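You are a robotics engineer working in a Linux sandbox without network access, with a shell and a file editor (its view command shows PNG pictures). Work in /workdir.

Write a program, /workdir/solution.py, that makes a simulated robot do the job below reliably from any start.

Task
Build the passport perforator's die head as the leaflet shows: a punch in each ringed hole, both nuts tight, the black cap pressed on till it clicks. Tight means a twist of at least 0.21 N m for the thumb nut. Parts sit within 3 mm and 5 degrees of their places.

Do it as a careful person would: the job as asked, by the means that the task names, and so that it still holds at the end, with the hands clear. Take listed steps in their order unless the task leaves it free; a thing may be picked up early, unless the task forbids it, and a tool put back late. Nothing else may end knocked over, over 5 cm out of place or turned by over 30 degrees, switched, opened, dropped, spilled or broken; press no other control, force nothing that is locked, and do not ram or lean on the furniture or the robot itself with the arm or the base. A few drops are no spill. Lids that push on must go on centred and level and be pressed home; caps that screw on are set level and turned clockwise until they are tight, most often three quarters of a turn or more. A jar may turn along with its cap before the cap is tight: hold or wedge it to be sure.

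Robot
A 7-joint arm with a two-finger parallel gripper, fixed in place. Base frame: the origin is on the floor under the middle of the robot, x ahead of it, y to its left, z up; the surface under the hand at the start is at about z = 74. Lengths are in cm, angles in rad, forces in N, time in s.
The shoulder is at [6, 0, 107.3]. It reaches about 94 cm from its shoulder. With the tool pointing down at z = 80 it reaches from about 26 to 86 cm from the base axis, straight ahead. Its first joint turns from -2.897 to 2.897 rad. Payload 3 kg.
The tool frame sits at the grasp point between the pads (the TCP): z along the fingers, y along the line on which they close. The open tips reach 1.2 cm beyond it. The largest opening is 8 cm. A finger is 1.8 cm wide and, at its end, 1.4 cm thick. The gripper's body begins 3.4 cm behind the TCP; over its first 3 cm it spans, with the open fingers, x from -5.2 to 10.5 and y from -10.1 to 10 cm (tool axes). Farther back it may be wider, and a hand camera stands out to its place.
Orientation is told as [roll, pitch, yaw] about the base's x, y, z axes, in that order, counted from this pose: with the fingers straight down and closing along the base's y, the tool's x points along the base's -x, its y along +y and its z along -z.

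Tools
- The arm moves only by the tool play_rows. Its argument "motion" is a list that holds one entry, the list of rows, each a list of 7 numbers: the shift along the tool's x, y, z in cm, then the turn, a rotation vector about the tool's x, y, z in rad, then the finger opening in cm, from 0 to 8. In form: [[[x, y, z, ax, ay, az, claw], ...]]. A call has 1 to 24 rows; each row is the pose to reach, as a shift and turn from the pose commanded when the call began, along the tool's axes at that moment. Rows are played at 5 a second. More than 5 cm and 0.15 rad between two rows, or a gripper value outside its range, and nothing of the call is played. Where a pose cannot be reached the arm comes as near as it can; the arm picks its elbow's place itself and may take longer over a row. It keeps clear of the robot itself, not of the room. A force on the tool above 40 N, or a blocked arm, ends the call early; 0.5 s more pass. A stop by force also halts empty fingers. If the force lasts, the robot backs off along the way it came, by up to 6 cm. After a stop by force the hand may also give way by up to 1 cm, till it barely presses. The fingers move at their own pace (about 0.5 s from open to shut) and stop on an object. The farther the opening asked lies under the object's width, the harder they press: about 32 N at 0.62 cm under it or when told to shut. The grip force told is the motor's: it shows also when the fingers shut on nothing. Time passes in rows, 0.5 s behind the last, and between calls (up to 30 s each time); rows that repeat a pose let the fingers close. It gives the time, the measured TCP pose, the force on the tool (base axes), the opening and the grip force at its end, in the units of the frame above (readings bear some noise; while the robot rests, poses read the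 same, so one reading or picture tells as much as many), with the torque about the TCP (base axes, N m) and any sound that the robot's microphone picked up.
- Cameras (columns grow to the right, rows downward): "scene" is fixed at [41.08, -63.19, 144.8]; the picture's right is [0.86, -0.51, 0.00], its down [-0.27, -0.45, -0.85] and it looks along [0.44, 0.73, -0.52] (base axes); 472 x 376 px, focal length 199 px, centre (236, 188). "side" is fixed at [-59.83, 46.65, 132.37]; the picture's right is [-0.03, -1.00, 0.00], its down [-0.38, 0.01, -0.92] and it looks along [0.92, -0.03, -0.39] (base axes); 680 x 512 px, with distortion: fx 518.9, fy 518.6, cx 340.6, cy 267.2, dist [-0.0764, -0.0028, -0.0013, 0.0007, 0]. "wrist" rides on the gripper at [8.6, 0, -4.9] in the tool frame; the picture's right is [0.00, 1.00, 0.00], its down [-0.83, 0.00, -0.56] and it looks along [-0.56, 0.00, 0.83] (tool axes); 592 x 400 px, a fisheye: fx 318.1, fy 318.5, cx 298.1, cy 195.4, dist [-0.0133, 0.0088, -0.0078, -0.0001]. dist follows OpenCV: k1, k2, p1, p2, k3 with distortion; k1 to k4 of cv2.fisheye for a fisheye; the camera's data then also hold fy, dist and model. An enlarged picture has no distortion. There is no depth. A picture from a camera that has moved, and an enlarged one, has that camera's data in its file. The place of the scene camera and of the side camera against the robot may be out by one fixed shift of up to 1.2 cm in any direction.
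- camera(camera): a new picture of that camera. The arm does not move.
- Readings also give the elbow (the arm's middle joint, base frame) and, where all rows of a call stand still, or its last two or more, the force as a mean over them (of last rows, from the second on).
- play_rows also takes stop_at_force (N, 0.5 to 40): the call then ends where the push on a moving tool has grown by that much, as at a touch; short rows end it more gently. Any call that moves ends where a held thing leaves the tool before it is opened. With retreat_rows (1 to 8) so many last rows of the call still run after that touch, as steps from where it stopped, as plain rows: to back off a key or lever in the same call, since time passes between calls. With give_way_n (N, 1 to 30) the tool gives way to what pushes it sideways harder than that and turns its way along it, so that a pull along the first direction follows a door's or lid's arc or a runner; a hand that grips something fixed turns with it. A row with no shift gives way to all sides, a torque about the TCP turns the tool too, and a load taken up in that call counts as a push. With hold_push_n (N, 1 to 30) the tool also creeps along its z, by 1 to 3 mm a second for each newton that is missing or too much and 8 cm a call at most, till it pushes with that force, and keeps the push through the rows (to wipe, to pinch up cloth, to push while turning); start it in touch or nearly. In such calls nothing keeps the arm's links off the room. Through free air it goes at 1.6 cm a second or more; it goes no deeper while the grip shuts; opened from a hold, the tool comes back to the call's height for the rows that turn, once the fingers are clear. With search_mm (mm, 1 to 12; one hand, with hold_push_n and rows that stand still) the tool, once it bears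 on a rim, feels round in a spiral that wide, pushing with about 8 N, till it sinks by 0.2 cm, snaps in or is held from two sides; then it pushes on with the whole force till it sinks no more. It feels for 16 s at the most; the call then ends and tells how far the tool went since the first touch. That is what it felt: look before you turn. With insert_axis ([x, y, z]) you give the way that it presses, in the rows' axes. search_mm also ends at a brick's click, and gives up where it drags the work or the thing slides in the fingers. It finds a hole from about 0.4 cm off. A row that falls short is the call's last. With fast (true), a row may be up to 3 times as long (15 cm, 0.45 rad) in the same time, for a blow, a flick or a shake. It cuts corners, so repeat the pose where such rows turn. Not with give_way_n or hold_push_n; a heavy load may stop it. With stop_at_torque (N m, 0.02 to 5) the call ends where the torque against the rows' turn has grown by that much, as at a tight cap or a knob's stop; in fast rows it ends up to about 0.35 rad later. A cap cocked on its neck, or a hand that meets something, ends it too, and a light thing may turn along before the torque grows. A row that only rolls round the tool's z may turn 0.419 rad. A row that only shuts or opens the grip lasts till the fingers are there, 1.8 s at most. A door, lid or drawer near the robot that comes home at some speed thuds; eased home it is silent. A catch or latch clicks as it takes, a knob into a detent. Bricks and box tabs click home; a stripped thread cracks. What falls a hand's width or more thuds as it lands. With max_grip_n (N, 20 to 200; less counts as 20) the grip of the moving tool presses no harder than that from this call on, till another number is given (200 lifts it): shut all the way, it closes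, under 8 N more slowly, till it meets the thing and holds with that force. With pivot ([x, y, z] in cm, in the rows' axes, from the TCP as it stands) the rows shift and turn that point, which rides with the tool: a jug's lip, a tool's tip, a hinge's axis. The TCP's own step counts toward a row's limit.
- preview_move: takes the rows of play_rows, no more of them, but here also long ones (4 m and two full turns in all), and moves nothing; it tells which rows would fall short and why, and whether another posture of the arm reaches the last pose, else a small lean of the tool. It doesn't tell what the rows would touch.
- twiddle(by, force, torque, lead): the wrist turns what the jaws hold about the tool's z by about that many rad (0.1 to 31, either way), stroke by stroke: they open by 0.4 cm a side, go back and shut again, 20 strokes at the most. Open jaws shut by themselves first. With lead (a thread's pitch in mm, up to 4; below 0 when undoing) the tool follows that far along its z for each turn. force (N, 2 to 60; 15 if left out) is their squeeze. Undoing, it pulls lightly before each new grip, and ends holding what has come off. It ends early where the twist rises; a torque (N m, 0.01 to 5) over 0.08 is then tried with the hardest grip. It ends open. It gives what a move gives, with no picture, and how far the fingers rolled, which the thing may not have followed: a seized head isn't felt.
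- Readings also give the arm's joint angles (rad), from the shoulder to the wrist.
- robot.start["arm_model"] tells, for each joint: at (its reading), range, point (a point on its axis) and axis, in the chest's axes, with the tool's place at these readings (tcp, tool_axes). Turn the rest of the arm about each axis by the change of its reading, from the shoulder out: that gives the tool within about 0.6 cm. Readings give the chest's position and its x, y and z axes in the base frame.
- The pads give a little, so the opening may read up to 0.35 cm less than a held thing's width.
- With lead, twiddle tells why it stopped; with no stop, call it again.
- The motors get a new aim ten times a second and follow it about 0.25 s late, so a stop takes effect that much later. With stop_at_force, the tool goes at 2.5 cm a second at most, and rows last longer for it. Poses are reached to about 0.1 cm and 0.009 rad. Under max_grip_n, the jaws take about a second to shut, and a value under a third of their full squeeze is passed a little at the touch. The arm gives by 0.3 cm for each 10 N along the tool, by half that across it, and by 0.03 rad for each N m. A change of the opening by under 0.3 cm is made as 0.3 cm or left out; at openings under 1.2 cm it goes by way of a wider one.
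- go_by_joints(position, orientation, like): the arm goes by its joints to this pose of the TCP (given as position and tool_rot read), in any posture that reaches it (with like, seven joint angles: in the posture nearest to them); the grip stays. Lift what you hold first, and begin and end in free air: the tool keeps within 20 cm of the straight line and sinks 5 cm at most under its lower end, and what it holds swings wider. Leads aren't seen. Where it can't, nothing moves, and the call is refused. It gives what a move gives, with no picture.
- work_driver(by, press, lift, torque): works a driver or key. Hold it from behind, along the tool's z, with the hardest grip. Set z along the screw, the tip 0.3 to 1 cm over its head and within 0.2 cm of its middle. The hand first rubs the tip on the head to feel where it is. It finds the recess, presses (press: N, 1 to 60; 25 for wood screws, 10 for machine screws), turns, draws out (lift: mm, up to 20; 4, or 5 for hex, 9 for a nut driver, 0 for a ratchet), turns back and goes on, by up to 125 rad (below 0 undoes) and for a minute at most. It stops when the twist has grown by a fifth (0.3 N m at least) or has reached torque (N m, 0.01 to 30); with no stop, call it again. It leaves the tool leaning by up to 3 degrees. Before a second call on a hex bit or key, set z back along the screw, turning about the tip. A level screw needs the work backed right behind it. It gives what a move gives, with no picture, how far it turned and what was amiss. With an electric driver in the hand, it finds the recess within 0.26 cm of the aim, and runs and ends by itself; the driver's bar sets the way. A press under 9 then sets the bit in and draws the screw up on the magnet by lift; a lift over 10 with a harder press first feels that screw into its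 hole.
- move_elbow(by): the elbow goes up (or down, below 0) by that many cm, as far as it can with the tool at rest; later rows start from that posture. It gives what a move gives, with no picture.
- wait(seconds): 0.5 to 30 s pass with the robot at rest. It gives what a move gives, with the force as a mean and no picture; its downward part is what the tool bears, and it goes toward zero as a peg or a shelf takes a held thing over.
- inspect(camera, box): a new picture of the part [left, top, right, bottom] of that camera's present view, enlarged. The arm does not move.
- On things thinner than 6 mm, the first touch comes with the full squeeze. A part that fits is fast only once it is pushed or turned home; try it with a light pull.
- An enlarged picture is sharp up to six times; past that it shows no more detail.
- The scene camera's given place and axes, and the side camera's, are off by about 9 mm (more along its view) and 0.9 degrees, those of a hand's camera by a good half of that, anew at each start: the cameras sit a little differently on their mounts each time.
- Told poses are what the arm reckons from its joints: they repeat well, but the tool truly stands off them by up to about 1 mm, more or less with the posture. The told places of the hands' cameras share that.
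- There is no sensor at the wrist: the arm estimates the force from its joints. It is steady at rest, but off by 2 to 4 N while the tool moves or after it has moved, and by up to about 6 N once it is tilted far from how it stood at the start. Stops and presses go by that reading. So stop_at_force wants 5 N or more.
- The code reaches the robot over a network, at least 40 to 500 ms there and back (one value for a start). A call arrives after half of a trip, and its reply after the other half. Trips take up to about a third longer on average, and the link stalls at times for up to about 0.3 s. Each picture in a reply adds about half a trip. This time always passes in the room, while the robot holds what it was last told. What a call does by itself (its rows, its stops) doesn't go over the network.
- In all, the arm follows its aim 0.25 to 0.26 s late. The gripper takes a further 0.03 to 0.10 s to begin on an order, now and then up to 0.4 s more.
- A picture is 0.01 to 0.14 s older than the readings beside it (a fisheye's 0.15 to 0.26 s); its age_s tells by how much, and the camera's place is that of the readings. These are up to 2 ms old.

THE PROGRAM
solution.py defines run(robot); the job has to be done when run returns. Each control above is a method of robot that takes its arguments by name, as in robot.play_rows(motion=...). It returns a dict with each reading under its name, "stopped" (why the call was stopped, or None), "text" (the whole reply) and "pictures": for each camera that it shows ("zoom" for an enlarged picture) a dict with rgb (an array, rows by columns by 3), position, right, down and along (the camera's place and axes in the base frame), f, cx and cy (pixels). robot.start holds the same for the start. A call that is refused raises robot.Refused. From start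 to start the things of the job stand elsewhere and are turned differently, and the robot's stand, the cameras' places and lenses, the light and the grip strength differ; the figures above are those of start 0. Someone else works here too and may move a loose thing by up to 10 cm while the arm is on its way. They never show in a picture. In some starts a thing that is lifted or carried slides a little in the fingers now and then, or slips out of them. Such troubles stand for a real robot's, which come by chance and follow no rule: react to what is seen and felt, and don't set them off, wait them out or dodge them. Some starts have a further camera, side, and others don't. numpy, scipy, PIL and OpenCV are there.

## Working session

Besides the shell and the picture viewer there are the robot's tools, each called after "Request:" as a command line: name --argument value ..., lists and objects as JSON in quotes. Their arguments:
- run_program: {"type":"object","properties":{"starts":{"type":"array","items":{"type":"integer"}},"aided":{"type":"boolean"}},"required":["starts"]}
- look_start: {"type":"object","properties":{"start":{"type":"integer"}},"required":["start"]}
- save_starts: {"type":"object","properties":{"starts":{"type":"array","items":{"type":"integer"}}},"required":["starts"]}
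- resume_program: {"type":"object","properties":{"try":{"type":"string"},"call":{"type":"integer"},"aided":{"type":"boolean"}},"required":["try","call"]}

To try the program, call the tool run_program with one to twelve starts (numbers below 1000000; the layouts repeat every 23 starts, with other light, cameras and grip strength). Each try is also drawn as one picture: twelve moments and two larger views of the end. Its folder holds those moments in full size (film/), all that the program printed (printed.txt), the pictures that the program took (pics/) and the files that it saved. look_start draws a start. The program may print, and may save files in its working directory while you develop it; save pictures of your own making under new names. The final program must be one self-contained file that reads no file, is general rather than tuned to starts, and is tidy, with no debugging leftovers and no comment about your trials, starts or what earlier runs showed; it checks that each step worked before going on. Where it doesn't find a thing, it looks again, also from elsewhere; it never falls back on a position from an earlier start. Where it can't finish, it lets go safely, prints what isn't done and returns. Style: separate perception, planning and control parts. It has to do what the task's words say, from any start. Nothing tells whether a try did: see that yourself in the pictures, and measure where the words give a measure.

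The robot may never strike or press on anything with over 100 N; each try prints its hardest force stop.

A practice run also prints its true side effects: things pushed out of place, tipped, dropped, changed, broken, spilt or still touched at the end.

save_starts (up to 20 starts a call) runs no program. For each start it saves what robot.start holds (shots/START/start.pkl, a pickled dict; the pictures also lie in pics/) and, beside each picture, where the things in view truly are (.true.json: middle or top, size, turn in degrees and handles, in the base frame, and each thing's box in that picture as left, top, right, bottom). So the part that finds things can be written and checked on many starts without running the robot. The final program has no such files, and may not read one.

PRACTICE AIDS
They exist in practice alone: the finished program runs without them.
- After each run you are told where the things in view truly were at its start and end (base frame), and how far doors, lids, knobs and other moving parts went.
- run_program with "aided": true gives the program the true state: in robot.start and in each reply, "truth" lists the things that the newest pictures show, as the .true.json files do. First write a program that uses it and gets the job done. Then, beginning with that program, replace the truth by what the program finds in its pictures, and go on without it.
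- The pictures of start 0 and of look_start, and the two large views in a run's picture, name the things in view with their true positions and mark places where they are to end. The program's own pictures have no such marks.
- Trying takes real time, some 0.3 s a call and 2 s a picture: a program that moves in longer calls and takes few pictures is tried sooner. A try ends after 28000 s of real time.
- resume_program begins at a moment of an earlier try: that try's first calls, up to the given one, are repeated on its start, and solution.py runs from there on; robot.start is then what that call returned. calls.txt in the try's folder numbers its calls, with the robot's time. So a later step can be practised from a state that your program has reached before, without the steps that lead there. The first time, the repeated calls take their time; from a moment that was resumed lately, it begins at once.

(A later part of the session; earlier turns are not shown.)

```bash
cd /workdir && ls && ls src dev tmp && wc -l src/*.py
```

```text
dev
pics
runs
shots
solution.py
src
start0
tmp
dev:
__pycache__
build.sh
data.py
lib.py
m0.py
rec.py
wrap.py
x1.py
xlib.py

src:
00_head.py
10_geometry.py
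20_parts.py
30_views.py
35_fit.py
40_detect.py
45_scene.py
50_kinematics.py
55_plan.py
60_arm.py
70_job.py

tmp:
F.pkl
P.pkl
a.png
b.png
cal0.pkl
cal1.pkl
cal10.pkl
cal11.pkl
cal12.pkl
cal13.pkl
cal14.pkl
cal15.pkl
cal16.pkl
cal17.pkl
cal18.pkl
cal19.pkl
cal2.pkl
cal20.pkl
cal21.pkl
cal22.pkl
cal3.pkl
cal4.pkl
cal5.pkl
cal6.pkl
cal7.pkl
cal8.pkl
cal9.pkl
cap.png
collect.py
lay.py
mont.py
nut.png
o1
o2
p1.py
p2.py
p3.py
punch.png
scene0.pkl
scene1.pkl
scene10.pkl
scene11.pkl
scene12.pkl
scene13.pkl
scene14.pkl
scene15.pkl
scene16.pkl
scene17.pkl
scene18.pkl
scene19.pkl
scene2.pkl
scene20.pkl
scene21.pkl
scene22.pkl
scene3.pkl
scene4.pkl
scene5.pkl
scene6.pkl
scene7.pkl
scene8.pkl
scene9.pkl
shoe.png
spring.png
t1.py
t10.py
t11.py
t12.py
t2.py
t3.py
t4.py
t5.py
t6.py
t7.py
t8.py
t9.py
    6 src/00_head.py
  105 src/10_geometry.py
  218 src/20_parts.py
  116 src/30_views.py
  180 src/35_fit.py
   97 src/40_detect.py
  156 src/45_scene.py
   86 src/50_kinematics.py
  231 src/55_plan.py
   93 src/60_arm.py
  370 src/70_job.py
 1658 total
```

```bash
cd /workdir && cat src/00_head.py src/10_geometry.py src/20_parts.py src/30_views.py
```

```text
"""Builds the passport perforator's die head.

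Perception fits models of the parts to the wrist camera's pictures, planning finds grasps and
paths that keep clear of the other things, and control carries the leaflet's steps out and
checks each of them.
"""
import itertools
from dataclasses import dataclass
from functools import partial

import cv2
import numpy as np
from scipy.linalg import block_diag
from scipy.ndimage import gaussian_filter1d, maximum_filter
from scipy.optimize import least_squares
from scipy.spatial import ConvexHull, cKDTree
from scipy.spatial.transform import Rotation

# =====================================================================================
# Geometry (cm, rad)
# =====================================================================================

UP = np.array([0.0, 0.0, 1.0])
FINGERS_DOWN = np.diag([-1.0, 1.0, -1.0])


def turn(vector):
    """The rotation matrix of a rotation vector."""
    return cv2.Rodrigues(np.asarray(vector, float))[0]


def turn_vector(matrix):
    return Rotation.from_matrix(matrix).as_rotvec()


def unit(vectors):
    return vectors / (np.linalg.norm(vectors, axis=-1, keepdims=True) + 1e-12)


def wrap(angle, middle=0.0, period=2 * np.pi):
    return (angle - middle + period / 2) % period - period / 2 + middle


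class Pose:
    """A rigid transform; calling it maps points."""

    def __init__(self, p=(0, 0, 0), R=None):
        self.p = np.array(p, float)
        self.R = np.eye(3) if R is None else np.array(R, float)

    @classmethod
    def of(cls, vector):
        """From a shift and a rotation vector."""
        return cls(vector[:3], turn(vector[3:6]))

    @classmethod
    def level(cls, x, y, z, yaw=0.0):
        return cls((x, y, z), turn(yaw * UP))

    def __matmul__(self, other):
        return Pose(self(other.p), self.R @ other.R)

    def __call__(self, points):
        return np.asarray(points) @ self.R.T + self.p

    def inverse(self):
        return Pose(-self.R.T @ self.p, self.R.T)

    def shifted(self, shift):
        return Pose(self.p + shift, self.R)

    def raised(self, height):
        return self.shifted(height * UP)

    def nudged(self, vector):
        """Shifted and turned about its own origin, along the parent frame's axes."""
        return Pose(self.p + vector[:3], turn(vector[3:6]) @ self.R)

    def toward(self, other, share):
        step = np.r_[other.p - self.p, turn_vector(other.R @ self.R.T)]
        return self.nudged(step * share)

    def distance(self, other):
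        return np.linalg.norm(self.p - other.p)

    def angle(self, other):
        return np.arccos(np.clip((np.trace(self.R.T @ other.R) - 1) / 2, -1, 1))

    @property
    def yaw(self):
        return np.arctan2(self.R[1, 0], self.R[0, 0])

    @property
    def tilt(self):
        return np.arccos(np.clip(self.R[2, 2], -1, 1))


def hand_axes(yaw, pitch=0.0, roll=0.0):
    """Tool axes; at yaw 0 the camera is on the -x side, and a pitch above 0 lifts it."""
    return turn(yaw * UP) @ turn((roll, pitch, 0)) @ FINGERS_DOWN


def hand_yaw(axes):
    return np.arctan2(-axes[1, 0] - axes[0, 1], axes[1, 1] - axes[0, 0])


def hand_angles(axes):
    """Yaw, pitch and roll of tool axes: the inverse of hand_axes."""
    yaw = hand_yaw(axes)
    roll, pitch, _ = turn_vector(turn(-yaw * UP) @ axes @ FINGERS_DOWN)
    return yaw, pitch, roll
# =====================================================================================
# The parts and the hand: solids for planning, edges for seeing
# =====================================================================================

TABLE = 74.0


def crossing(points, rays, axis, low, high):
    """Where rays enter and leave the layer between two values of one coordinate."""
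    slope = np.where(abs(rays[:, axis]) < 1e-9, 1e-9, rays[:, axis])
    a, b = (low - points[:, axis]) / slope, (high - points[:, axis]) / slope
    return np.minimum(a, b), np.maximum(a, b)


class Box:
    """A solid with faces along the axes."""

    def __init__(self, xs, ys, zs):
        self.low, self.high = np.sort([xs, ys, zs], axis=1).T.astype(float)

    def grown(self, margin):
        return Box(*np.c_[self.low - margin, self.high + margin])

    def corners(self):
        return np.array(list(itertools.product(*zip(self.low, self.high))))

    def surface(self, spacing):
        ticks = [np.linspace(a, b, int((b - a) / spacing) + 2) for a, b in zip(self.low, self.high)]
        grid = np.stack(np.meshgrid(*ticks), -1).reshape(-1, 3)
        return grid[((grid == self.low) | (grid == self.high)).any(1)]

    def distance(self, points):
        return np.linalg.norm(np.maximum(np.maximum(self.low - points, points - self.high), 0), axis=-1)

    def blocks(self, points, rays, margin):
        layers = np.array([crossing(points, rays, k, self.low[k] - margin, self.high[k] + margin) for k in range(3)])
        return np.maximum(layers[:, 0].max(0), 0) < np.minimum(layers[:, 1].min(0), 1)

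    def silhouette(self, eye):
        return []


class Cylinder:
    """An upright solid cylinder."""

    def __init__(self, radius, bottom, top, x=0.0, y=0.0):
        self.radius, self.bottom, self.top, self.centre = radius, bottom, top, np.array([x, y])

    def surface(self, spacing):
        rings = [(self.radius, z) for z in np.linspace(self.bottom, self.top, int((self.top - self.bottom) / spacing) + 2)]
        rings += [(r, z) for r in np.arange(0, self.radius, spacing) for z in (self.bottom, self.top)]
        return np.vstack([circle(r, z, *self.centre, count=int(9 * r / spacing) + 2)[0] for r, z in rings])

    def distance(self, points):
        outward = np.linalg.norm(points[..., :2] - self.centre, axis=-1) - self.radius
        upward = np.maximum(self.bottom - points[..., 2], points[..., 2] - self.top)
        return np.hypot(np.maximum(outward, 0), np.maximum(upward, 0))

    def blocks(self, points, rays, margin):
        enter, leave = crossing(points, rays, 2, self.bottom - margin, self.top + margin)
        off, flat = points[:, :2] - self.centre, rays[:, :2]
        a, b = (flat * flat).sum(1) + 1e-12, (off * flat).sum(1)
        root = np.sqrt(np.maximum(b * b - a * ((off * off).sum(1) - (self.radius + margin) ** 2), 0))
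        return np.maximum(np.maximum(enter, (-b - root) / a), 0) < np.minimum(np.minimum(leave, (root - b) / a), 1)

    def silhouette(self, eye):
        off = eye[:2] - self.centre
        side = np.arccos(min(1, self.radius / (np.linalg.norm(off) + 1e-9)))
        lines = []
        for angle in np.arctan2(off[1], off[0]) + np.array([-side, side]):
            x, y = self.centre + self.radius * np.array([np.cos(angle), np.sin(angle)])
            lines.append(line((x, y, self.bottom), (x, y, self.top), 0.16))
        return lines


def circle(radius, z, x=0.0, y=0.0, count=None):
    """Points on a level circle, and its direction at each."""
    angles = np.linspace(0, 2 * np.pi, count or int(8 + 24 * radius), endpoint=False)
    cos, sin = np.cos(angles), np.sin(angles)
    return np.c_[x + radius * cos, y + radius * sin, z + 0 * cos], np.c_[-sin, cos, 0 * cos]


def line(start, end, spacing=0.4):
    """Points on a line, and its direction at each."""
    start, span = np.array(start, float), np.subtract(end, start)
    count = int(np.linalg.norm(span) / spacing) + 1
    return start + span * (np.arange(count)[:, None] + 0.5) / count, np.tile(unit(span), (count, 1))


def rectangle(half_x, half_y, z, x=0.0, y=0.0):
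    corners = [(x + i * half_x, y + j * half_y, z) for i, j in ((1, 1), (-1, 1), (-1, -1), (1, -1))]
    return [line(corners[k - 1], corners[k]) for k in range(4)]


def joined(curves):
    return np.vstack([points for points, _ in curves]), np.vstack([ways for _, ways in curves])


class Shape:
    """A kind of thing, with its origin in the middle of its underside.

    `top` are the edges that show from above, `edges` the further ones; `paint` tells how well
    colours suit it, as a number from 0 to 1.
    """

    def __init__(self, name, solids, top=(), edges=(), paint=None, spacing=0.4, count=1):
        self.name, self.solids, self.paint, self.count = name, solids, paint, count
        self.top, self.edges = list(top), list(top) + list(edges)
        self.cloud = np.vstack([solid.surface(spacing) for solid in solids])
        self.bounds = Box(*np.c_[self.cloud.min(0), self.cloud.max(0)])
        self.height = self.bounds.high[2]
        self.radius = np.linalg.norm(self.cloud[:, :2], axis=1).max()
        self.round = all(isinstance(solid, Cylinder) for solid in solids)

    def blocks(self, points, eye, margin):
        return np.any([solid.blocks(points, eye - points, margin) for solid in self.solids], axis=0)

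    def outline(self, eye):
        """The edge points that show from an eye, and the edges' directions."""
        points, ways = joined(self.edges + [curve for solid in self.solids for curve in solid.silhouette(eye)])
        seen = ~self.blocks(points, eye, -0.012)
        return points[seen], ways[seen]


@dataclass(eq=False)
class Thing:
    shape: Shape
    pose: Pose

    @property
    def middle(self):
        return self.pose(UP * self.shape.height / 2)

    def cloud(self):
        return self.pose(self.shape.cloud)

    def hides(self, points, eye, margin=-0.012):
        back = self.pose.inverse()
        return self.shape.blocks(back(points), back(eye), margin)


def ramp(value, low, high):
    return np.clip((value - low) / (high - low), 0, 1)


def painted(*colour):
    """Tells how well colours match this one, in light or in shade."""
    def match(rgb):
        ratios = np.log((rgb + 8.0) / (np.array(colour) + 8.0))
        return ramp(np.ptp(ratios, axis=-1), 0.6, 0.3) * ramp(abs(ratios.mean(-1)), 0.8, 0.45)
    return match


TABLE_COLOUR = (200, 175, 135)
POSTS = (-7.0, 7.0)
POST_TOP = 9.0
PLATE_LENGTH, PLATE_WIDTH = 16.6, 5.6
HOLES = [(2.1 * i, 1.8 * j) for i in range(-2, 3) for j in (-1, 0, 1)]
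RINGED_HOLES = [(2.1 * i, 1.8 * j) for i in range(-2, 3) for j in (-1, 0, 1) if (i + j) % 2]


def plate(name, thickness, paint, top=(), edges=(), solids=()):
    half_x, half_y = PLATE_LENGTH / 2, PLATE_WIDTH / 2
    top = [*rectangle(half_x, half_y, thickness), *(circle(0.445, thickness, x) for x in POSTS), *top]
    body = Box((-half_x, half_x), (-half_y, half_y), (0, thickness))
    return Shape(name, [body, *solids], top, [*rectangle(half_x, half_y, 0), *edges], paint)


SHOE = Shape("die shoe",
             [Box((-8.97, 8.97), (-3.97, 3.97), (0, 1.8)), *(Cylinder(0.39, 1.8, 8.85, x) for x in POSTS)],
             rectangle(8.97, 3.97, 1.8),
             [*rectangle(8.97, 3.97, 0), *(circle(r, z, x) for x in POSTS for r, z in ((0.39, 1.8), (0.39, 8.85), (0.3, POST_TOP)))],
             painted(119, 113, 105))
DIE_PLATE = plate("die plate", 0.6, painted(54, 61, 77), [circle(0.325, 0.6, *hole) for hole in HOLES])
HOLDER = plate("punch holder", 1.0, painted(212, 156, 60),
               [circle(0.754 if hole in RINGED_HOLES else 0.325, 1.0, *hole) for hole in HOLES],
               [circle(r, 1.0, *hole) for hole in RINGED_HOLES for r in (0.325, 0.462)])
BACKING_PLATE = plate("backing plate", 0.6, painted(82, 152, 83), edges=[circle(0.8, 0.6), circle(0.8, 1.55), circle(0.65, 1.7)],
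                      solids=[Cylinder(0.8, 0.6, 1.55)])
SPRING = Shape("spring", [Cylinder(1.0, 0, 2.5)], [circle(1.0, 2.5), circle(0.45, 2.5)], [circle(1.0, 0)],
               painted(186, 72, 58), count=2)
PUNCH = Shape("punch", [Cylinder(0.3, 0, 2.8), Cylinder(0.64, 2.8, 3.8)], [circle(0.62, 3.8)], [circle(0.64, 2.8)], count=8)
NUT = Shape("thumb nut", [Cylinder(0.8, 0, 0.5), Cylinder(1.39, 0.5, 1.5)], [circle(1.39, 1.5), circle(0.425, 1.5)],
            [circle(1.39, 0.5)], painted(165, 120, 42), count=2)
CAP = Shape("cap", [Cylinder(1.4, 0, 1.6), Cylinder(0.6, 1.6, 1.9)], [circle(1.4, 1.6)], [circle(1.4, 0)], painted(73, 66, 60))

BLOCK = Shape("punch block", [Box((-7.2, 7.2), (-3.6, 3.6), (0, 2.4))],
              [*rectangle(7.2, 3.6, 2.4), *(circle(0.33, 2.4, x, y) for x in (-5.4, -1.8, 1.8, 5.4) for y in (-2, 2))],
              rectangle(7.2, 3.6, 0), painted(74, 68, 64), 0.6)
REST = Shape("plate rest",
             [*(Box((x - 0.6, x + 0.6), (-12.5, 12.5), (0, 1.4)) for x in (-6.2, 6.2)),
              *(Box((-5.6, 5.6), (y - 0.8, y + 0.8), (0, 0.6)) for y in (-10.5, 10.5))],
             [*rectangle(0.6, 12.5, 1.4, -6.2), *rectangle(0.6, 12.5, 1.4, 6.2),
              *rectangle(5.6, 0.8, 0.6, 0, -10.5), *rectangle(5.6, 0.8, 0.6, 0, 10.5)])
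LEAFLET_LEAN = np.radians(30)
LEAFLET = Shape("leaflet", [Box((-21, 21), (0, 0.4), (0.5, 30.5))], [],
                [line((-21, 0, 0.5), (21, 0, 0.5), 1), *(line((x, 0, 0.5), (x, 0, 24), 0.5) for x in (-21, 21))], spacing=1.2)

PLATES = (DIE_PLATE, HOLDER, BACKING_PLATE)
SMALL_PARTS = (SPRING, NUT, CAP, PUNCH)

CAMERA_PLACE = np.array([8.6, 0, -4.9])
CAMERA_AHEAD = np.array([-0.5625, 0, 0.8268])
CAMERA_SLANT = 0.597


def finger_boxes(gap):
    """The fingers in the tool's frame at an opening; the tips come first."""
    steps = [(0.9, 0.0, 1.45, -0.6, 1.2), (1.0, 0.3, 2.0, -1.4, -0.6), (1.1, 0.3, 2.8, -3.4, -1.4)]
    return [Box((-half, half), (side * (gap / 2 + inner), side * (gap / 2 + outer)), (top, bottom))
            for half, inner, outer, top, bottom in steps for side in (-1, 1)]


HAND_BOXES = [Box((-2.2, 2.2), (-10.2, 10.2), (-5.2, -3.4)), Box((-3.3, 3.3), (-10.4, 10.4), (-10.6, -5.2)),
              Box((-5.3, -3.0), (-3.5, 3.5), (-10.6, -5.6)), Box((7.2, 11.4), (-2.2, 2.2), (-9.2, -4.4)),
              Box((3.0, 10.0), (-2.0, 2.0), (-12.0, -7.0)), Box((-5.5, 5.5), (-5.5, 5.5), (-27.0, -10.6))]


# =====================================================================================
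# Perception
# =====================================================================================


class Mount:
    """Where the wrist camera sits on the tool, and the factors that take out its colour cast."""

    def __init__(self, tool, picture):
        axes = np.array([picture["right"], picture["down"], picture["along"]]).T
        self.nominal = tool.inverse() @ Pose(picture["position"], Rotation.from_matrix(axes).as_matrix())
        self.pose = self.nominal
        self.lens = Lens(picture)
        self.balance = np.ones(3, np.float32)


class Lens:
    """Maps between a picture's pixels and directions in the camera's frame."""

    def __init__(self, picture):
        self.focal = np.array([picture["f"], picture.get("fy", picture["f"])])
        self.centre = np.array([picture["cx"], picture["cy"]])
        self.size = np.array(picture["rgb"].shape[1::-1])
        self.fisheye = np.array(picture["dist"]) if picture.get("model") == "fisheye" else None

    def pixels(self, points):
        side, depth = points[..., :2], points[..., 2:]
        if self.fisheye is None:
            return side / np.maximum(depth, 1e-3) * self.focal + self.centre
        radius = np.hypot(side[..., :1], side[..., 1:]) + 1e-9
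        angle = np.minimum(np.arctan2(radius, depth), 1.4)
        bent = angle * np.polyval([*self.fisheye[::-1], 1], angle * angle)
        return side * (bent / radius) * self.focal + self.centre

    def rays(self, pixels):
        flat = (pixels - self.centre) / self.focal
        if self.fisheye is not None:
            flat = cv2.fisheye.undistortPoints(flat[None], np.eye(3), self.fisheye)[0]
        return unit(np.c_[flat, np.ones(len(flat))])

    def covers(self, pixels, border=3):
        return ((pixels >= border) & (pixels < self.size - 1 - border)).all(-1)


class View:
    """A picture of the wrist camera with the hand's pose and opening."""

    def __init__(self, picture, tool, gap, mount):
        self.rgb = np.ascontiguousarray(picture["rgb"])
        self.lens = Lens(picture)
        self.tool, self.gap, self.mount = tool, gap, mount

    @property
    def camera(self):
        return self.tool @ self.mount.pose

    def pixels(self, points):
        return self.lens.pixels(self.camera.inverse()(points))

    def uncovered(self, things=()):
        """A mask of the pixels that neither the fingers nor the things cover."""
        mask = np.ones(self.rgb.shape[:2], np.uint8)
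        fingers = [self.tool(box.grown(0.25).surface(0.5)) for box in finger_boxes(self.gap)]
        for cloud in fingers + [thing.cloud() for thing in things]:
            ahead = cloud[unit(cloud - self.camera.p) @ self.camera.R[:, 2] > 0.3]
            if len(ahead):
                cv2.fillConvexPoly(mask, cv2.convexHull(self.pixels(ahead).astype(np.int32)), 0)
        return mask


def match_features(views):
    """Rays to the same spots in pairs of views: the two views' numbers and the two rays."""
    sift, matcher = cv2.SIFT_create(500, contrastThreshold=0.02), cv2.BFMatcher()
    found = []
    for view in views:
        keys, looks = sift.detectAndCompute(view.rgb, view.uncovered())
        found.append((view.lens.rays(np.array([key.pt for key in keys]) - 0.25), looks) if len(keys) > 8 else None)
    matches = []
    for i, j in itertools.combinations(range(len(views)), 2):
        if found[i] and found[j] and 5 < views[i].camera.distance(views[j].camera) < 36:
            pairs = matcher.knnMatch(found[i][1], found[j][1], k=2)
            matches += [(i, j, *found[i][0][best.queryIdx], *found[j][0][best.trainIdx])
                        for best, second in pairs if best.distance < 0.7 * second.distance]
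    matches = np.array(matches).reshape(-1, 8)
    return matches[:, 0].astype(int), matches[:, 1].astype(int), matches[:, 2:5], matches[:, 5:]


def calibrate(mount, views):
    """Sets the mount so that matched rays meet, those to the floor at its height; returns the spots where they do."""
    first, second, first_rays, second_rays = match_features(views)

    def triangulate(change):
        cameras = [view.tool @ mount.nominal @ Pose.of(change) for view in views]
        places, axes = np.array([c.p for c in cameras]), np.array([c.R for c in cameras])
        a = np.einsum("nij,nj->ni", axes[first], first_rays)
        b = np.einsum("nij,nj->ni", axes[second], second_rays)
        base, normal = places[second] - places[first], np.cross(a, b)
        spread = np.hypot(*(np.linalg.norm(np.cross(base, ray), axis=1) for ray in (a, b)))
        depth = (np.cross(base, b) * normal).sum(1) / (normal * normal).sum(1)
        miss = (base * normal).sum(1) / spread * mount.lens.focal[0]
        return miss, depth, places[first] + a * depth[:, None]

    def errors(change):
        miss, _, spots = triangulate(change)
        return np.r_[miss[use], 0.35 * spots[on_floor, 2], 0.3 * change / doubt]

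    change = np.zeros(6)
    doubt = np.array([1, 1, 1, 0.02, 0.02, 0.02])
    for scale in (4.0, 1.2, 0.5):
        miss, depth, spots = triangulate(change)
        use = (abs(miss) < 4 * scale) & (depth > 5)
        on_floor = use & (abs(spots[:, 2]) < 3 + 2 * scale)
        change = least_squares(errors, change, loss="cauchy", f_scale=scale, x_scale=doubt).x
    mount.pose = mount.nominal @ Pose.of(change)
    miss, depth, spots = triangulate(change)
    return spots[(abs(miss) < 0.8) & (depth > 5)]
```

```bash
cd /workdir && cat src/35_fit.py src/40_detect.py
```

```text
def edge_field(rgb):
    """For each pixel, how clearly an edge runs there: the doubled angle's cosine and sine."""
    smooth = cv2.GaussianBlur(rgb.astype(np.float32), (0, 0), 0.7)
    dx, dy = (cv2.Sobel(smooth, -1, *order, scale=1 / 8) for order in ((1, 0), (0, 1)))
    total = np.ones((1, 3), np.float32)
    xx, yy, xy = (cv2.transform(product, total) for product in (dx * dx, dy * dy, dx * dy))
    level = 2 * cv2.GaussianBlur(xx + yy, (0, 0), 2.0) + 12.0
    return cv2.merge([(xx - yy) / level, 2 * xy / level])


def sample(image, pixels, method=cv2.INTER_LINEAR):
    """The image's values at a table of pixels."""
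    return cv2.remap(image, pixels.astype(np.float32), None, method)


class Sighting:
    """A thing's edges as one view would show them, less what the hand and other things hide."""

    def __init__(self, view, shape, pose, others):
        self.view, self.pose = view, pose
        eye = view.camera.p
        points, ways = shape.outline(pose.inverse()(eye))
        world = pose(points)
        seen = view.lens.covers(view.pixels(world)) & ~hidden_by_hand(world, view.tool, view.gap, view.mount)
        for other in others:
            if other.pose.distance(pose) < other.shape.radius + shape.radius + 12:
                seen &= ~other.hides(world, eye)
        self.share = seen.mean()
        self.points = points[seen]
        self.pixels = view.pixels(world[seen])
        self.along = unit(view.pixels(pose(self.points + 0.01 * ways[seen])) - self.pixels)
        self.across = np.c_[-self.along[:, 1], self.along[:, 0]]
        self.scale = view.lens.focal[0] / np.linalg.norm(pose(UP * shape.height / 2) - eye)

    def agreement(self, shifts, turns, blur):
        """For each nudge of the pose, the summed edge response; edges are smeared by blur (cm)."""
        back = self.view.camera.inverse()
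        arms = (self.points @ self.pose.R.T) @ (back.R @ turns).transpose(0, 2, 1)
        pixels = self.view.lens.pixels(arms + back(self.pose.p + shifts)[:, None])
        low = np.clip(self.pixels.min(0) - 4 * blur * self.scale - 12, 0, None).astype(int)
        high = (self.pixels.max(0) + 4 * blur * self.scale + 12).astype(int)
        shrink = max(1, int(blur * self.scale / 1.5))
        crop = self.view.rgb[low[1]:high[1], low[0]:high[0]]
        crop = cv2.resize(crop, None, fx=1 / shrink, fy=1 / shrink, interpolation=cv2.INTER_AREA)
        smear = max(0.5, blur * self.scale / shrink)
        field = cv2.GaussianBlur(edge_field(crop), (0, 0), smear) * np.hypot(1, smear / 0.9)
        found = sample(field, (pixels - low + 0.5) / shrink - 0.5)
        x, y = self.across.T
        return np.minimum(found[..., 0] * (x * x - y * y) + found[..., 1] * (2 * x * y), 1).sum(1)

    def nearest_edges(self, reach):
        """For each point, whether the picture has an edge within reach (cm), and its pixel."""
        span = max(2.5, reach * self.scale)
        steps = np.arange(-np.ceil(span) - 3, np.ceil(span) + 3.1, 0.5)
        across = self.pixels[:, None] + steps[:, None] * self.across[:, None]
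        profile = sum(sample(self.view.rgb, across + k * self.along[:, None], cv2.INTER_CUBIC).astype(np.float32)
                      for k in (-1.5, -0.5, 0.5, 1.5)) / 4
        slope = np.linalg.norm(gaussian_filter1d(profile, 1.9, axis=1, order=1), axis=2) * 2
        before, here, after = slope[:, :-2], slope[:, 1:-1], slope[:, 2:]
        merit = ((here >= before) & (here > after) & (here > 2)) * np.sqrt(here) * np.exp(-1.4 * (steps[1:-1] / span) ** 2)
        best = np.arange(len(merit)), merit.argmax(1)
        bend = np.minimum(before[best] - 2 * here[best] + after[best], -1e-6)
        offsets = steps[1:-1][best[1]] + 0.25 * (before[best] - after[best]) / bend
        return merit[best] > 0, self.pixels + offsets[:, None] * self.across

    def equations(self, reach):
        """A row for each edge found: how its miss grows with nudges of the thing and the mount, and the miss."""
        found, edges = self.nearest_edges(reach)
        camera = self.view.camera
        local = camera.inverse()(self.pose(self.points))
        moved = np.array([self.view.lens.pixels(local + 1e-3 * axis) for axis in np.eye(3)])
        pull = ((moved - self.pixels) * self.across).sum(2).T / 1e-3
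        push = pull @ camera.R.T
        misses = ((self.pixels - edges) * self.across).sum(1)
        rows = np.c_[push, np.cross(self.points @ self.pose.R.T, push), -pull, np.cross(pull, local), misses]
        return rows[found] / (0.3 + 0.25 * reach * self.scale)


def robust_step(slopes, misses, start):
    """The step that shrinks most misses and keeps start + step small."""
    step = np.zeros(len(start))
    for _ in range(4):
        weights = 0.25 / (1 + (misses + slopes @ step) ** 2)
        weighted = slopes.T * weights
        step = -np.linalg.solve(weighted @ slopes + np.eye(len(start)), weighted @ misses + start)
    return step


def hidden_by_hand(points, tool, gap, mount):
    local = tool.inverse()(points)
    boxes = finger_boxes(gap) + HAND_BOXES[:1]
    return np.any([box.blocks(local, mount.pose.p - local, -0.03) for box in boxes], axis=0)


class Matcher:
    """Fits a shape to views.

    A doubt is six spreads: shifts and turns along the given axes, about a pivot that lies by
    the given offset from the thing's origin.
    """

    def __init__(self, shape, views, others=(), axes=np.eye(3), pivot=np.zeros(3)):
        self.shape, self.views, self.others = shape, views, others
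        self.axes = np.kron(np.eye(2), axes)
        self.axes[:3, 3:] = np.cross(pivot, axes.T).T

    def sightings(self, pose):
        middle = pose(UP * self.shape.height / 2)
        near = [view for view in self.views
                if view.lens.covers(view.pixels(middle), -self.shape.radius * view.lens.focal[0] / view.camera.distance(pose))]
        found = [Sighting(view, self.shape, pose, self.others) for view in near]
        found = sorted((s for s in found if len(s.points) > 7), key=lambda s: -s.scale * s.share)
        return found[:7]

    def support(self, pose):
        """How much of the outline the views bear out, from about 0 to 1."""
        sightings = self.sightings(pose)
        total = sum(s.agreement(np.zeros((1, 3)), np.eye(3)[None], 0.03)[0] for s in sightings)
        return total / (sum(len(s.points) for s in sightings) + 5)

    def paint(self, pose):
        """How well the colour of the thing's upper face suits it."""
        if self.shape.paint is None:
            return 1.0
        points = joined(self.shape.top[:4 if not self.shape.round else 1])[0]
        points = pose(points * [0.85, 0.85, 1])
        colours = [sample(s.view.rgb, s.view.pixels(points)[None])[0] for s in self.sightings(pose)]
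        return float(np.mean(self.shape.paint(np.vstack(colours) * self.views[0].mount.balance))) if colours else 0.0

    def search(self, pose, doubt, tries=400):
        """The best pose within a few doubts: rounds of ever closer random nudges."""
        random = np.random.default_rng(0)
        doubt = np.array(doubt, float)
        lever = max(self.shape.radius, self.shape.height / 2)
        size = max(doubt[:3].max(), lever * doubt[3:].max() / 2)
        best, share = np.zeros((1, 6)), 1.0
        while share * size > 0.05:
            centre = pose.nudged(self.axes @ best[0])
            sightings = self.sightings(centre)
            nudges = np.vstack([best, best[np.arange(tries) % len(best)] + random.normal(size=(tries, 6)) * doubt * share])
            nudges = np.clip(nudges, -3 * doubt, 3 * doubt)
            relative = (nudges - best[0]) @ self.axes.T
            turns = Rotation.from_rotvec(relative[:, 3:]).as_matrix()
            score = sum((s.agreement(relative[:, :3], turns, 0.45 * share * size + 0.03) for s in sightings), np.zeros(len(nudges)))
            best = nudges[np.argsort(-score, kind="stable")[:12]]
            share *= 0.62
        return pose.nudged(self.axes @ best[0])

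    def equations(self, pose, reach):
        return np.vstack([np.zeros((0, 13))] + [s.equations(reach) for s in self.sightings(pose)])

    def refine(self, pose, doubt, reaches=(0.15, 0.08, 0.04), start=None):
        """The pose that lays the outline on the nearest edges; the doubt counts from the given pose."""
        basis = self.axes * np.array(doubt, float)
        nudge = np.zeros(6)
        if start is not None:
            nudge = np.linalg.pinv(basis) @ np.r_[start.p - pose.p, turn_vector(start.R @ pose.R.T)]
        for reach in reaches:
            rows = self.equations(pose.nudged(basis @ nudge), reach)
            nudge += robust_step(rows[:, :6] @ basis, rows[:, 12], nudge)
        return pose.nudged(basis @ nudge)

    def fit(self, pose, doubt):
        """The fitted pose, and a rating from 0 to 1 of how well edges and colour bear it out."""
        pose = self.refine(pose, doubt, start=self.search(pose, doubt))
        return pose, self.support(pose) * (0.3 + 0.7 * self.paint(pose))


def adjust(mount, views, things, doubt):
    """Corrects the mount and the places of things that stand on the table, all at once."""
    level = np.array([0.3, 0.3, 0, 0, 0, 0.03])
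    for reach in (0.35, 0.25, 0.15, 0.1, 0.06):
        blocks = [Matcher(thing.shape, views, [t for t in things if t is not thing]).equations(thing.pose, reach)
                  for thing in things]
        rows = np.vstack(blocks)
        slopes = np.c_[rows[:, 6:12] * doubt, block_diag(*(block[:, :6] * level for block in blocks))]
        steps = robust_step(slopes, rows[:, 12], np.zeros(slopes.shape[1])).reshape(-1, 6)
        mount.pose = mount.pose @ Pose.of(steps[0] * doubt)
        for thing, step in zip(things, steps[1:]):
            thing.pose = thing.pose.nudged(step * level)
class Overview:
    """The views laid over each other on level planes: edges at a plane's height coincide."""

    CELL = 0.2
    HEIGHTS = (0.7, 1.6, 2.45, 3.7)

    def __init__(self, views, low, high, hiding=()):
        self.origin = np.array(low, float)
        self.size = tuple(int(n) for n in (np.array(high) - low) / self.CELL)
        self.edges = np.zeros((len(self.HEIGHTS), *self.size[::-1], 3), np.float32)
        self.colour = np.zeros((*self.size[::-1], 4), np.float32)
        for view in views:
            self.add(view, hiding)
        self.coverage = self.colour[..., 3]
        self.colour = self.colour[..., :3] / (self.coverage[..., None] + 1e-3) * views[0].mount.balance
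        self.edges = self.edges[..., :2] / (self.edges[..., 2:] + 0.6)

    def add(self, view, hiding):
        foot, above = view.camera.p[:2], view.camera.p[2] - TABLE
        half = 300
        cell = 1.15 * above / half
        offsets = np.stack(np.meshgrid(*[np.arange(-half, half + 1, 10) * cell] * 2), -1)
        coarse = view.pixels(np.dstack([foot + offsets, np.full(offsets.shape[:2], TABLE)]))
        grid = np.stack(np.meshgrid(*[np.arange(2 * half + 1, dtype=np.float32) / 10] * 2), -1)
        pixels = sample(coarse.astype(np.float32), grid)
        plan = sample(view.rgb, pixels, cv2.INTER_CUBIC)
        weight = cv2.erode(sample(view.uncovered(hiding), pixels, cv2.INTER_NEAREST), np.ones((9, 9), np.uint8))
        weight = weight * ramp(np.hypot(*(grid * 10 - half).T), half, 0.6 * half).astype(np.float32)
        edges = cv2.GaussianBlur(np.dstack([edge_field(plan) * weight[..., None], weight]), (0, 0), 0.7)

        def laid(image, height):
            zoom = cell * (1 - height / above) / self.CELL
            shift = (foot - self.origin) / self.CELL - zoom * half
            return cv2.warpAffine(image, np.c_[zoom * np.eye(2), shift], self.size)

        for plane, height in zip(self.edges, self.HEIGHTS):
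            plane += laid(edges, height)
        self.colour += laid(np.dstack([plan * weight[..., None], weight]), 1.2)

    def response(self, planes, curves, pose, coarseness):
        """At each cell, how well the curves' edges show, turned as in the pose and set there."""
        points, ways = joined(curves)
        points, ways = pose(points), unit((ways @ pose.R.T)[:, :2])
        levels = abs(points[:, 2:] - self.HEIGHTS).argmin(1)
        half = int(abs(points[:, :2]).max() / (self.CELL * coarseness)) + 2
        kernels = np.zeros((len(planes), 2, 2 * half + 1, 2 * half + 1), np.float32)
        cells = points[:, :2] / (self.CELL * coarseness) + half
        for corner in itertools.product((0, 1), repeat=2):
            near = np.floor(cells).astype(int) + corner
            share = (1 - abs(cells - near)).prod(1) / len(points)
            np.add.at(kernels, (levels, 0, *near.T[::-1]), share * (ways[:, 1] ** 2 - ways[:, 0] ** 2))
            np.add.at(kernels, (levels, 1, *near.T[::-1]), share * -2 * ways[:, 0] * ways[:, 1])
        return coarseness * sum(cv2.filter2D(planes[level][k], -1, kernels[level, k]) for level in set(levels) for k in (0, 1))

    def paint(self, shape, pose, coarseness):
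        """At each cell, how well the colour suits the shape, turned as in the pose and set there."""
        outline = pose(shape.cloud)[:, :2] * 0.85 / (self.CELL * coarseness)
        half = int(abs(outline).max()) + 1
        kernel = np.zeros((2 * half + 1,) * 2, np.float32)
        cv2.fillConvexPoly(kernel, cv2.convexHull(np.rint(outline + half).astype(np.int32)), 1)
        return cv2.filter2D(shape.paint(shrunk(self.colour, coarseness)).astype(np.float32), -1, kernel / kernel.sum())

    def candidates(self, shape, postures, count, taken):
        """The likeliest poses of a shape in any of the postures, away from things already found."""
        coarseness = 1 if shape.radius < 3 else 2
        unexplained = 1 - self.footprints(taken)
        planes = [[shrunk(plane[..., k] * unexplained, coarseness) for k in (0, 1)] for plane in self.edges]
        best, choice = -1, 0
        for k, (pose, curves) in enumerate(postures):
            score = self.response(planes, curves, pose, coarseness)
            if shape.paint:
                score *= 0.15 + 0.85 * self.paint(shape, pose, coarseness)
            choice, best = np.where(score > best, k, choice), np.maximum(score, best)
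        rows, columns = np.nonzero((best == maximum_filter(best, 7)) & (best > 0.02))
        order = np.argsort(-best[rows, columns])[:count]
        places = self.origin + (np.c_[columns, rows][order] * coarseness + (coarseness - 1) / 2) * self.CELL
        return [postures[k][0].shifted((*place, TABLE)) for k, place in zip(choice[rows, columns][order], places)]

    def table_colour(self):
        """The colour of the table top, which is the large bright area."""
        colours = self.colour[self.coverage > 0.5]
        brightness = colours.sum(1)
        return np.median(colours[brightness > np.percentile(brightness, 70)], axis=0)

    def footprints(self, things):
        mask = np.zeros(self.size[::-1], np.float32)
        for thing in things:
            for solid in thing.shape.solids:
                cells = np.rint((thing.pose(solid.surface(0.6))[:, :2] - self.origin) / self.CELL).astype(np.int32)
                cv2.fillConvexPoly(mask, cv2.convexHull(cells), 1)
        return cv2.dilate(mask, np.ones((3, 3), np.uint8))


def shrunk(image, factor):
    return image if factor == 1 else cv2.resize(image, None, fx=1 / factor, fy=1 / factor, interpolation=cv2.INTER_AREA)
```

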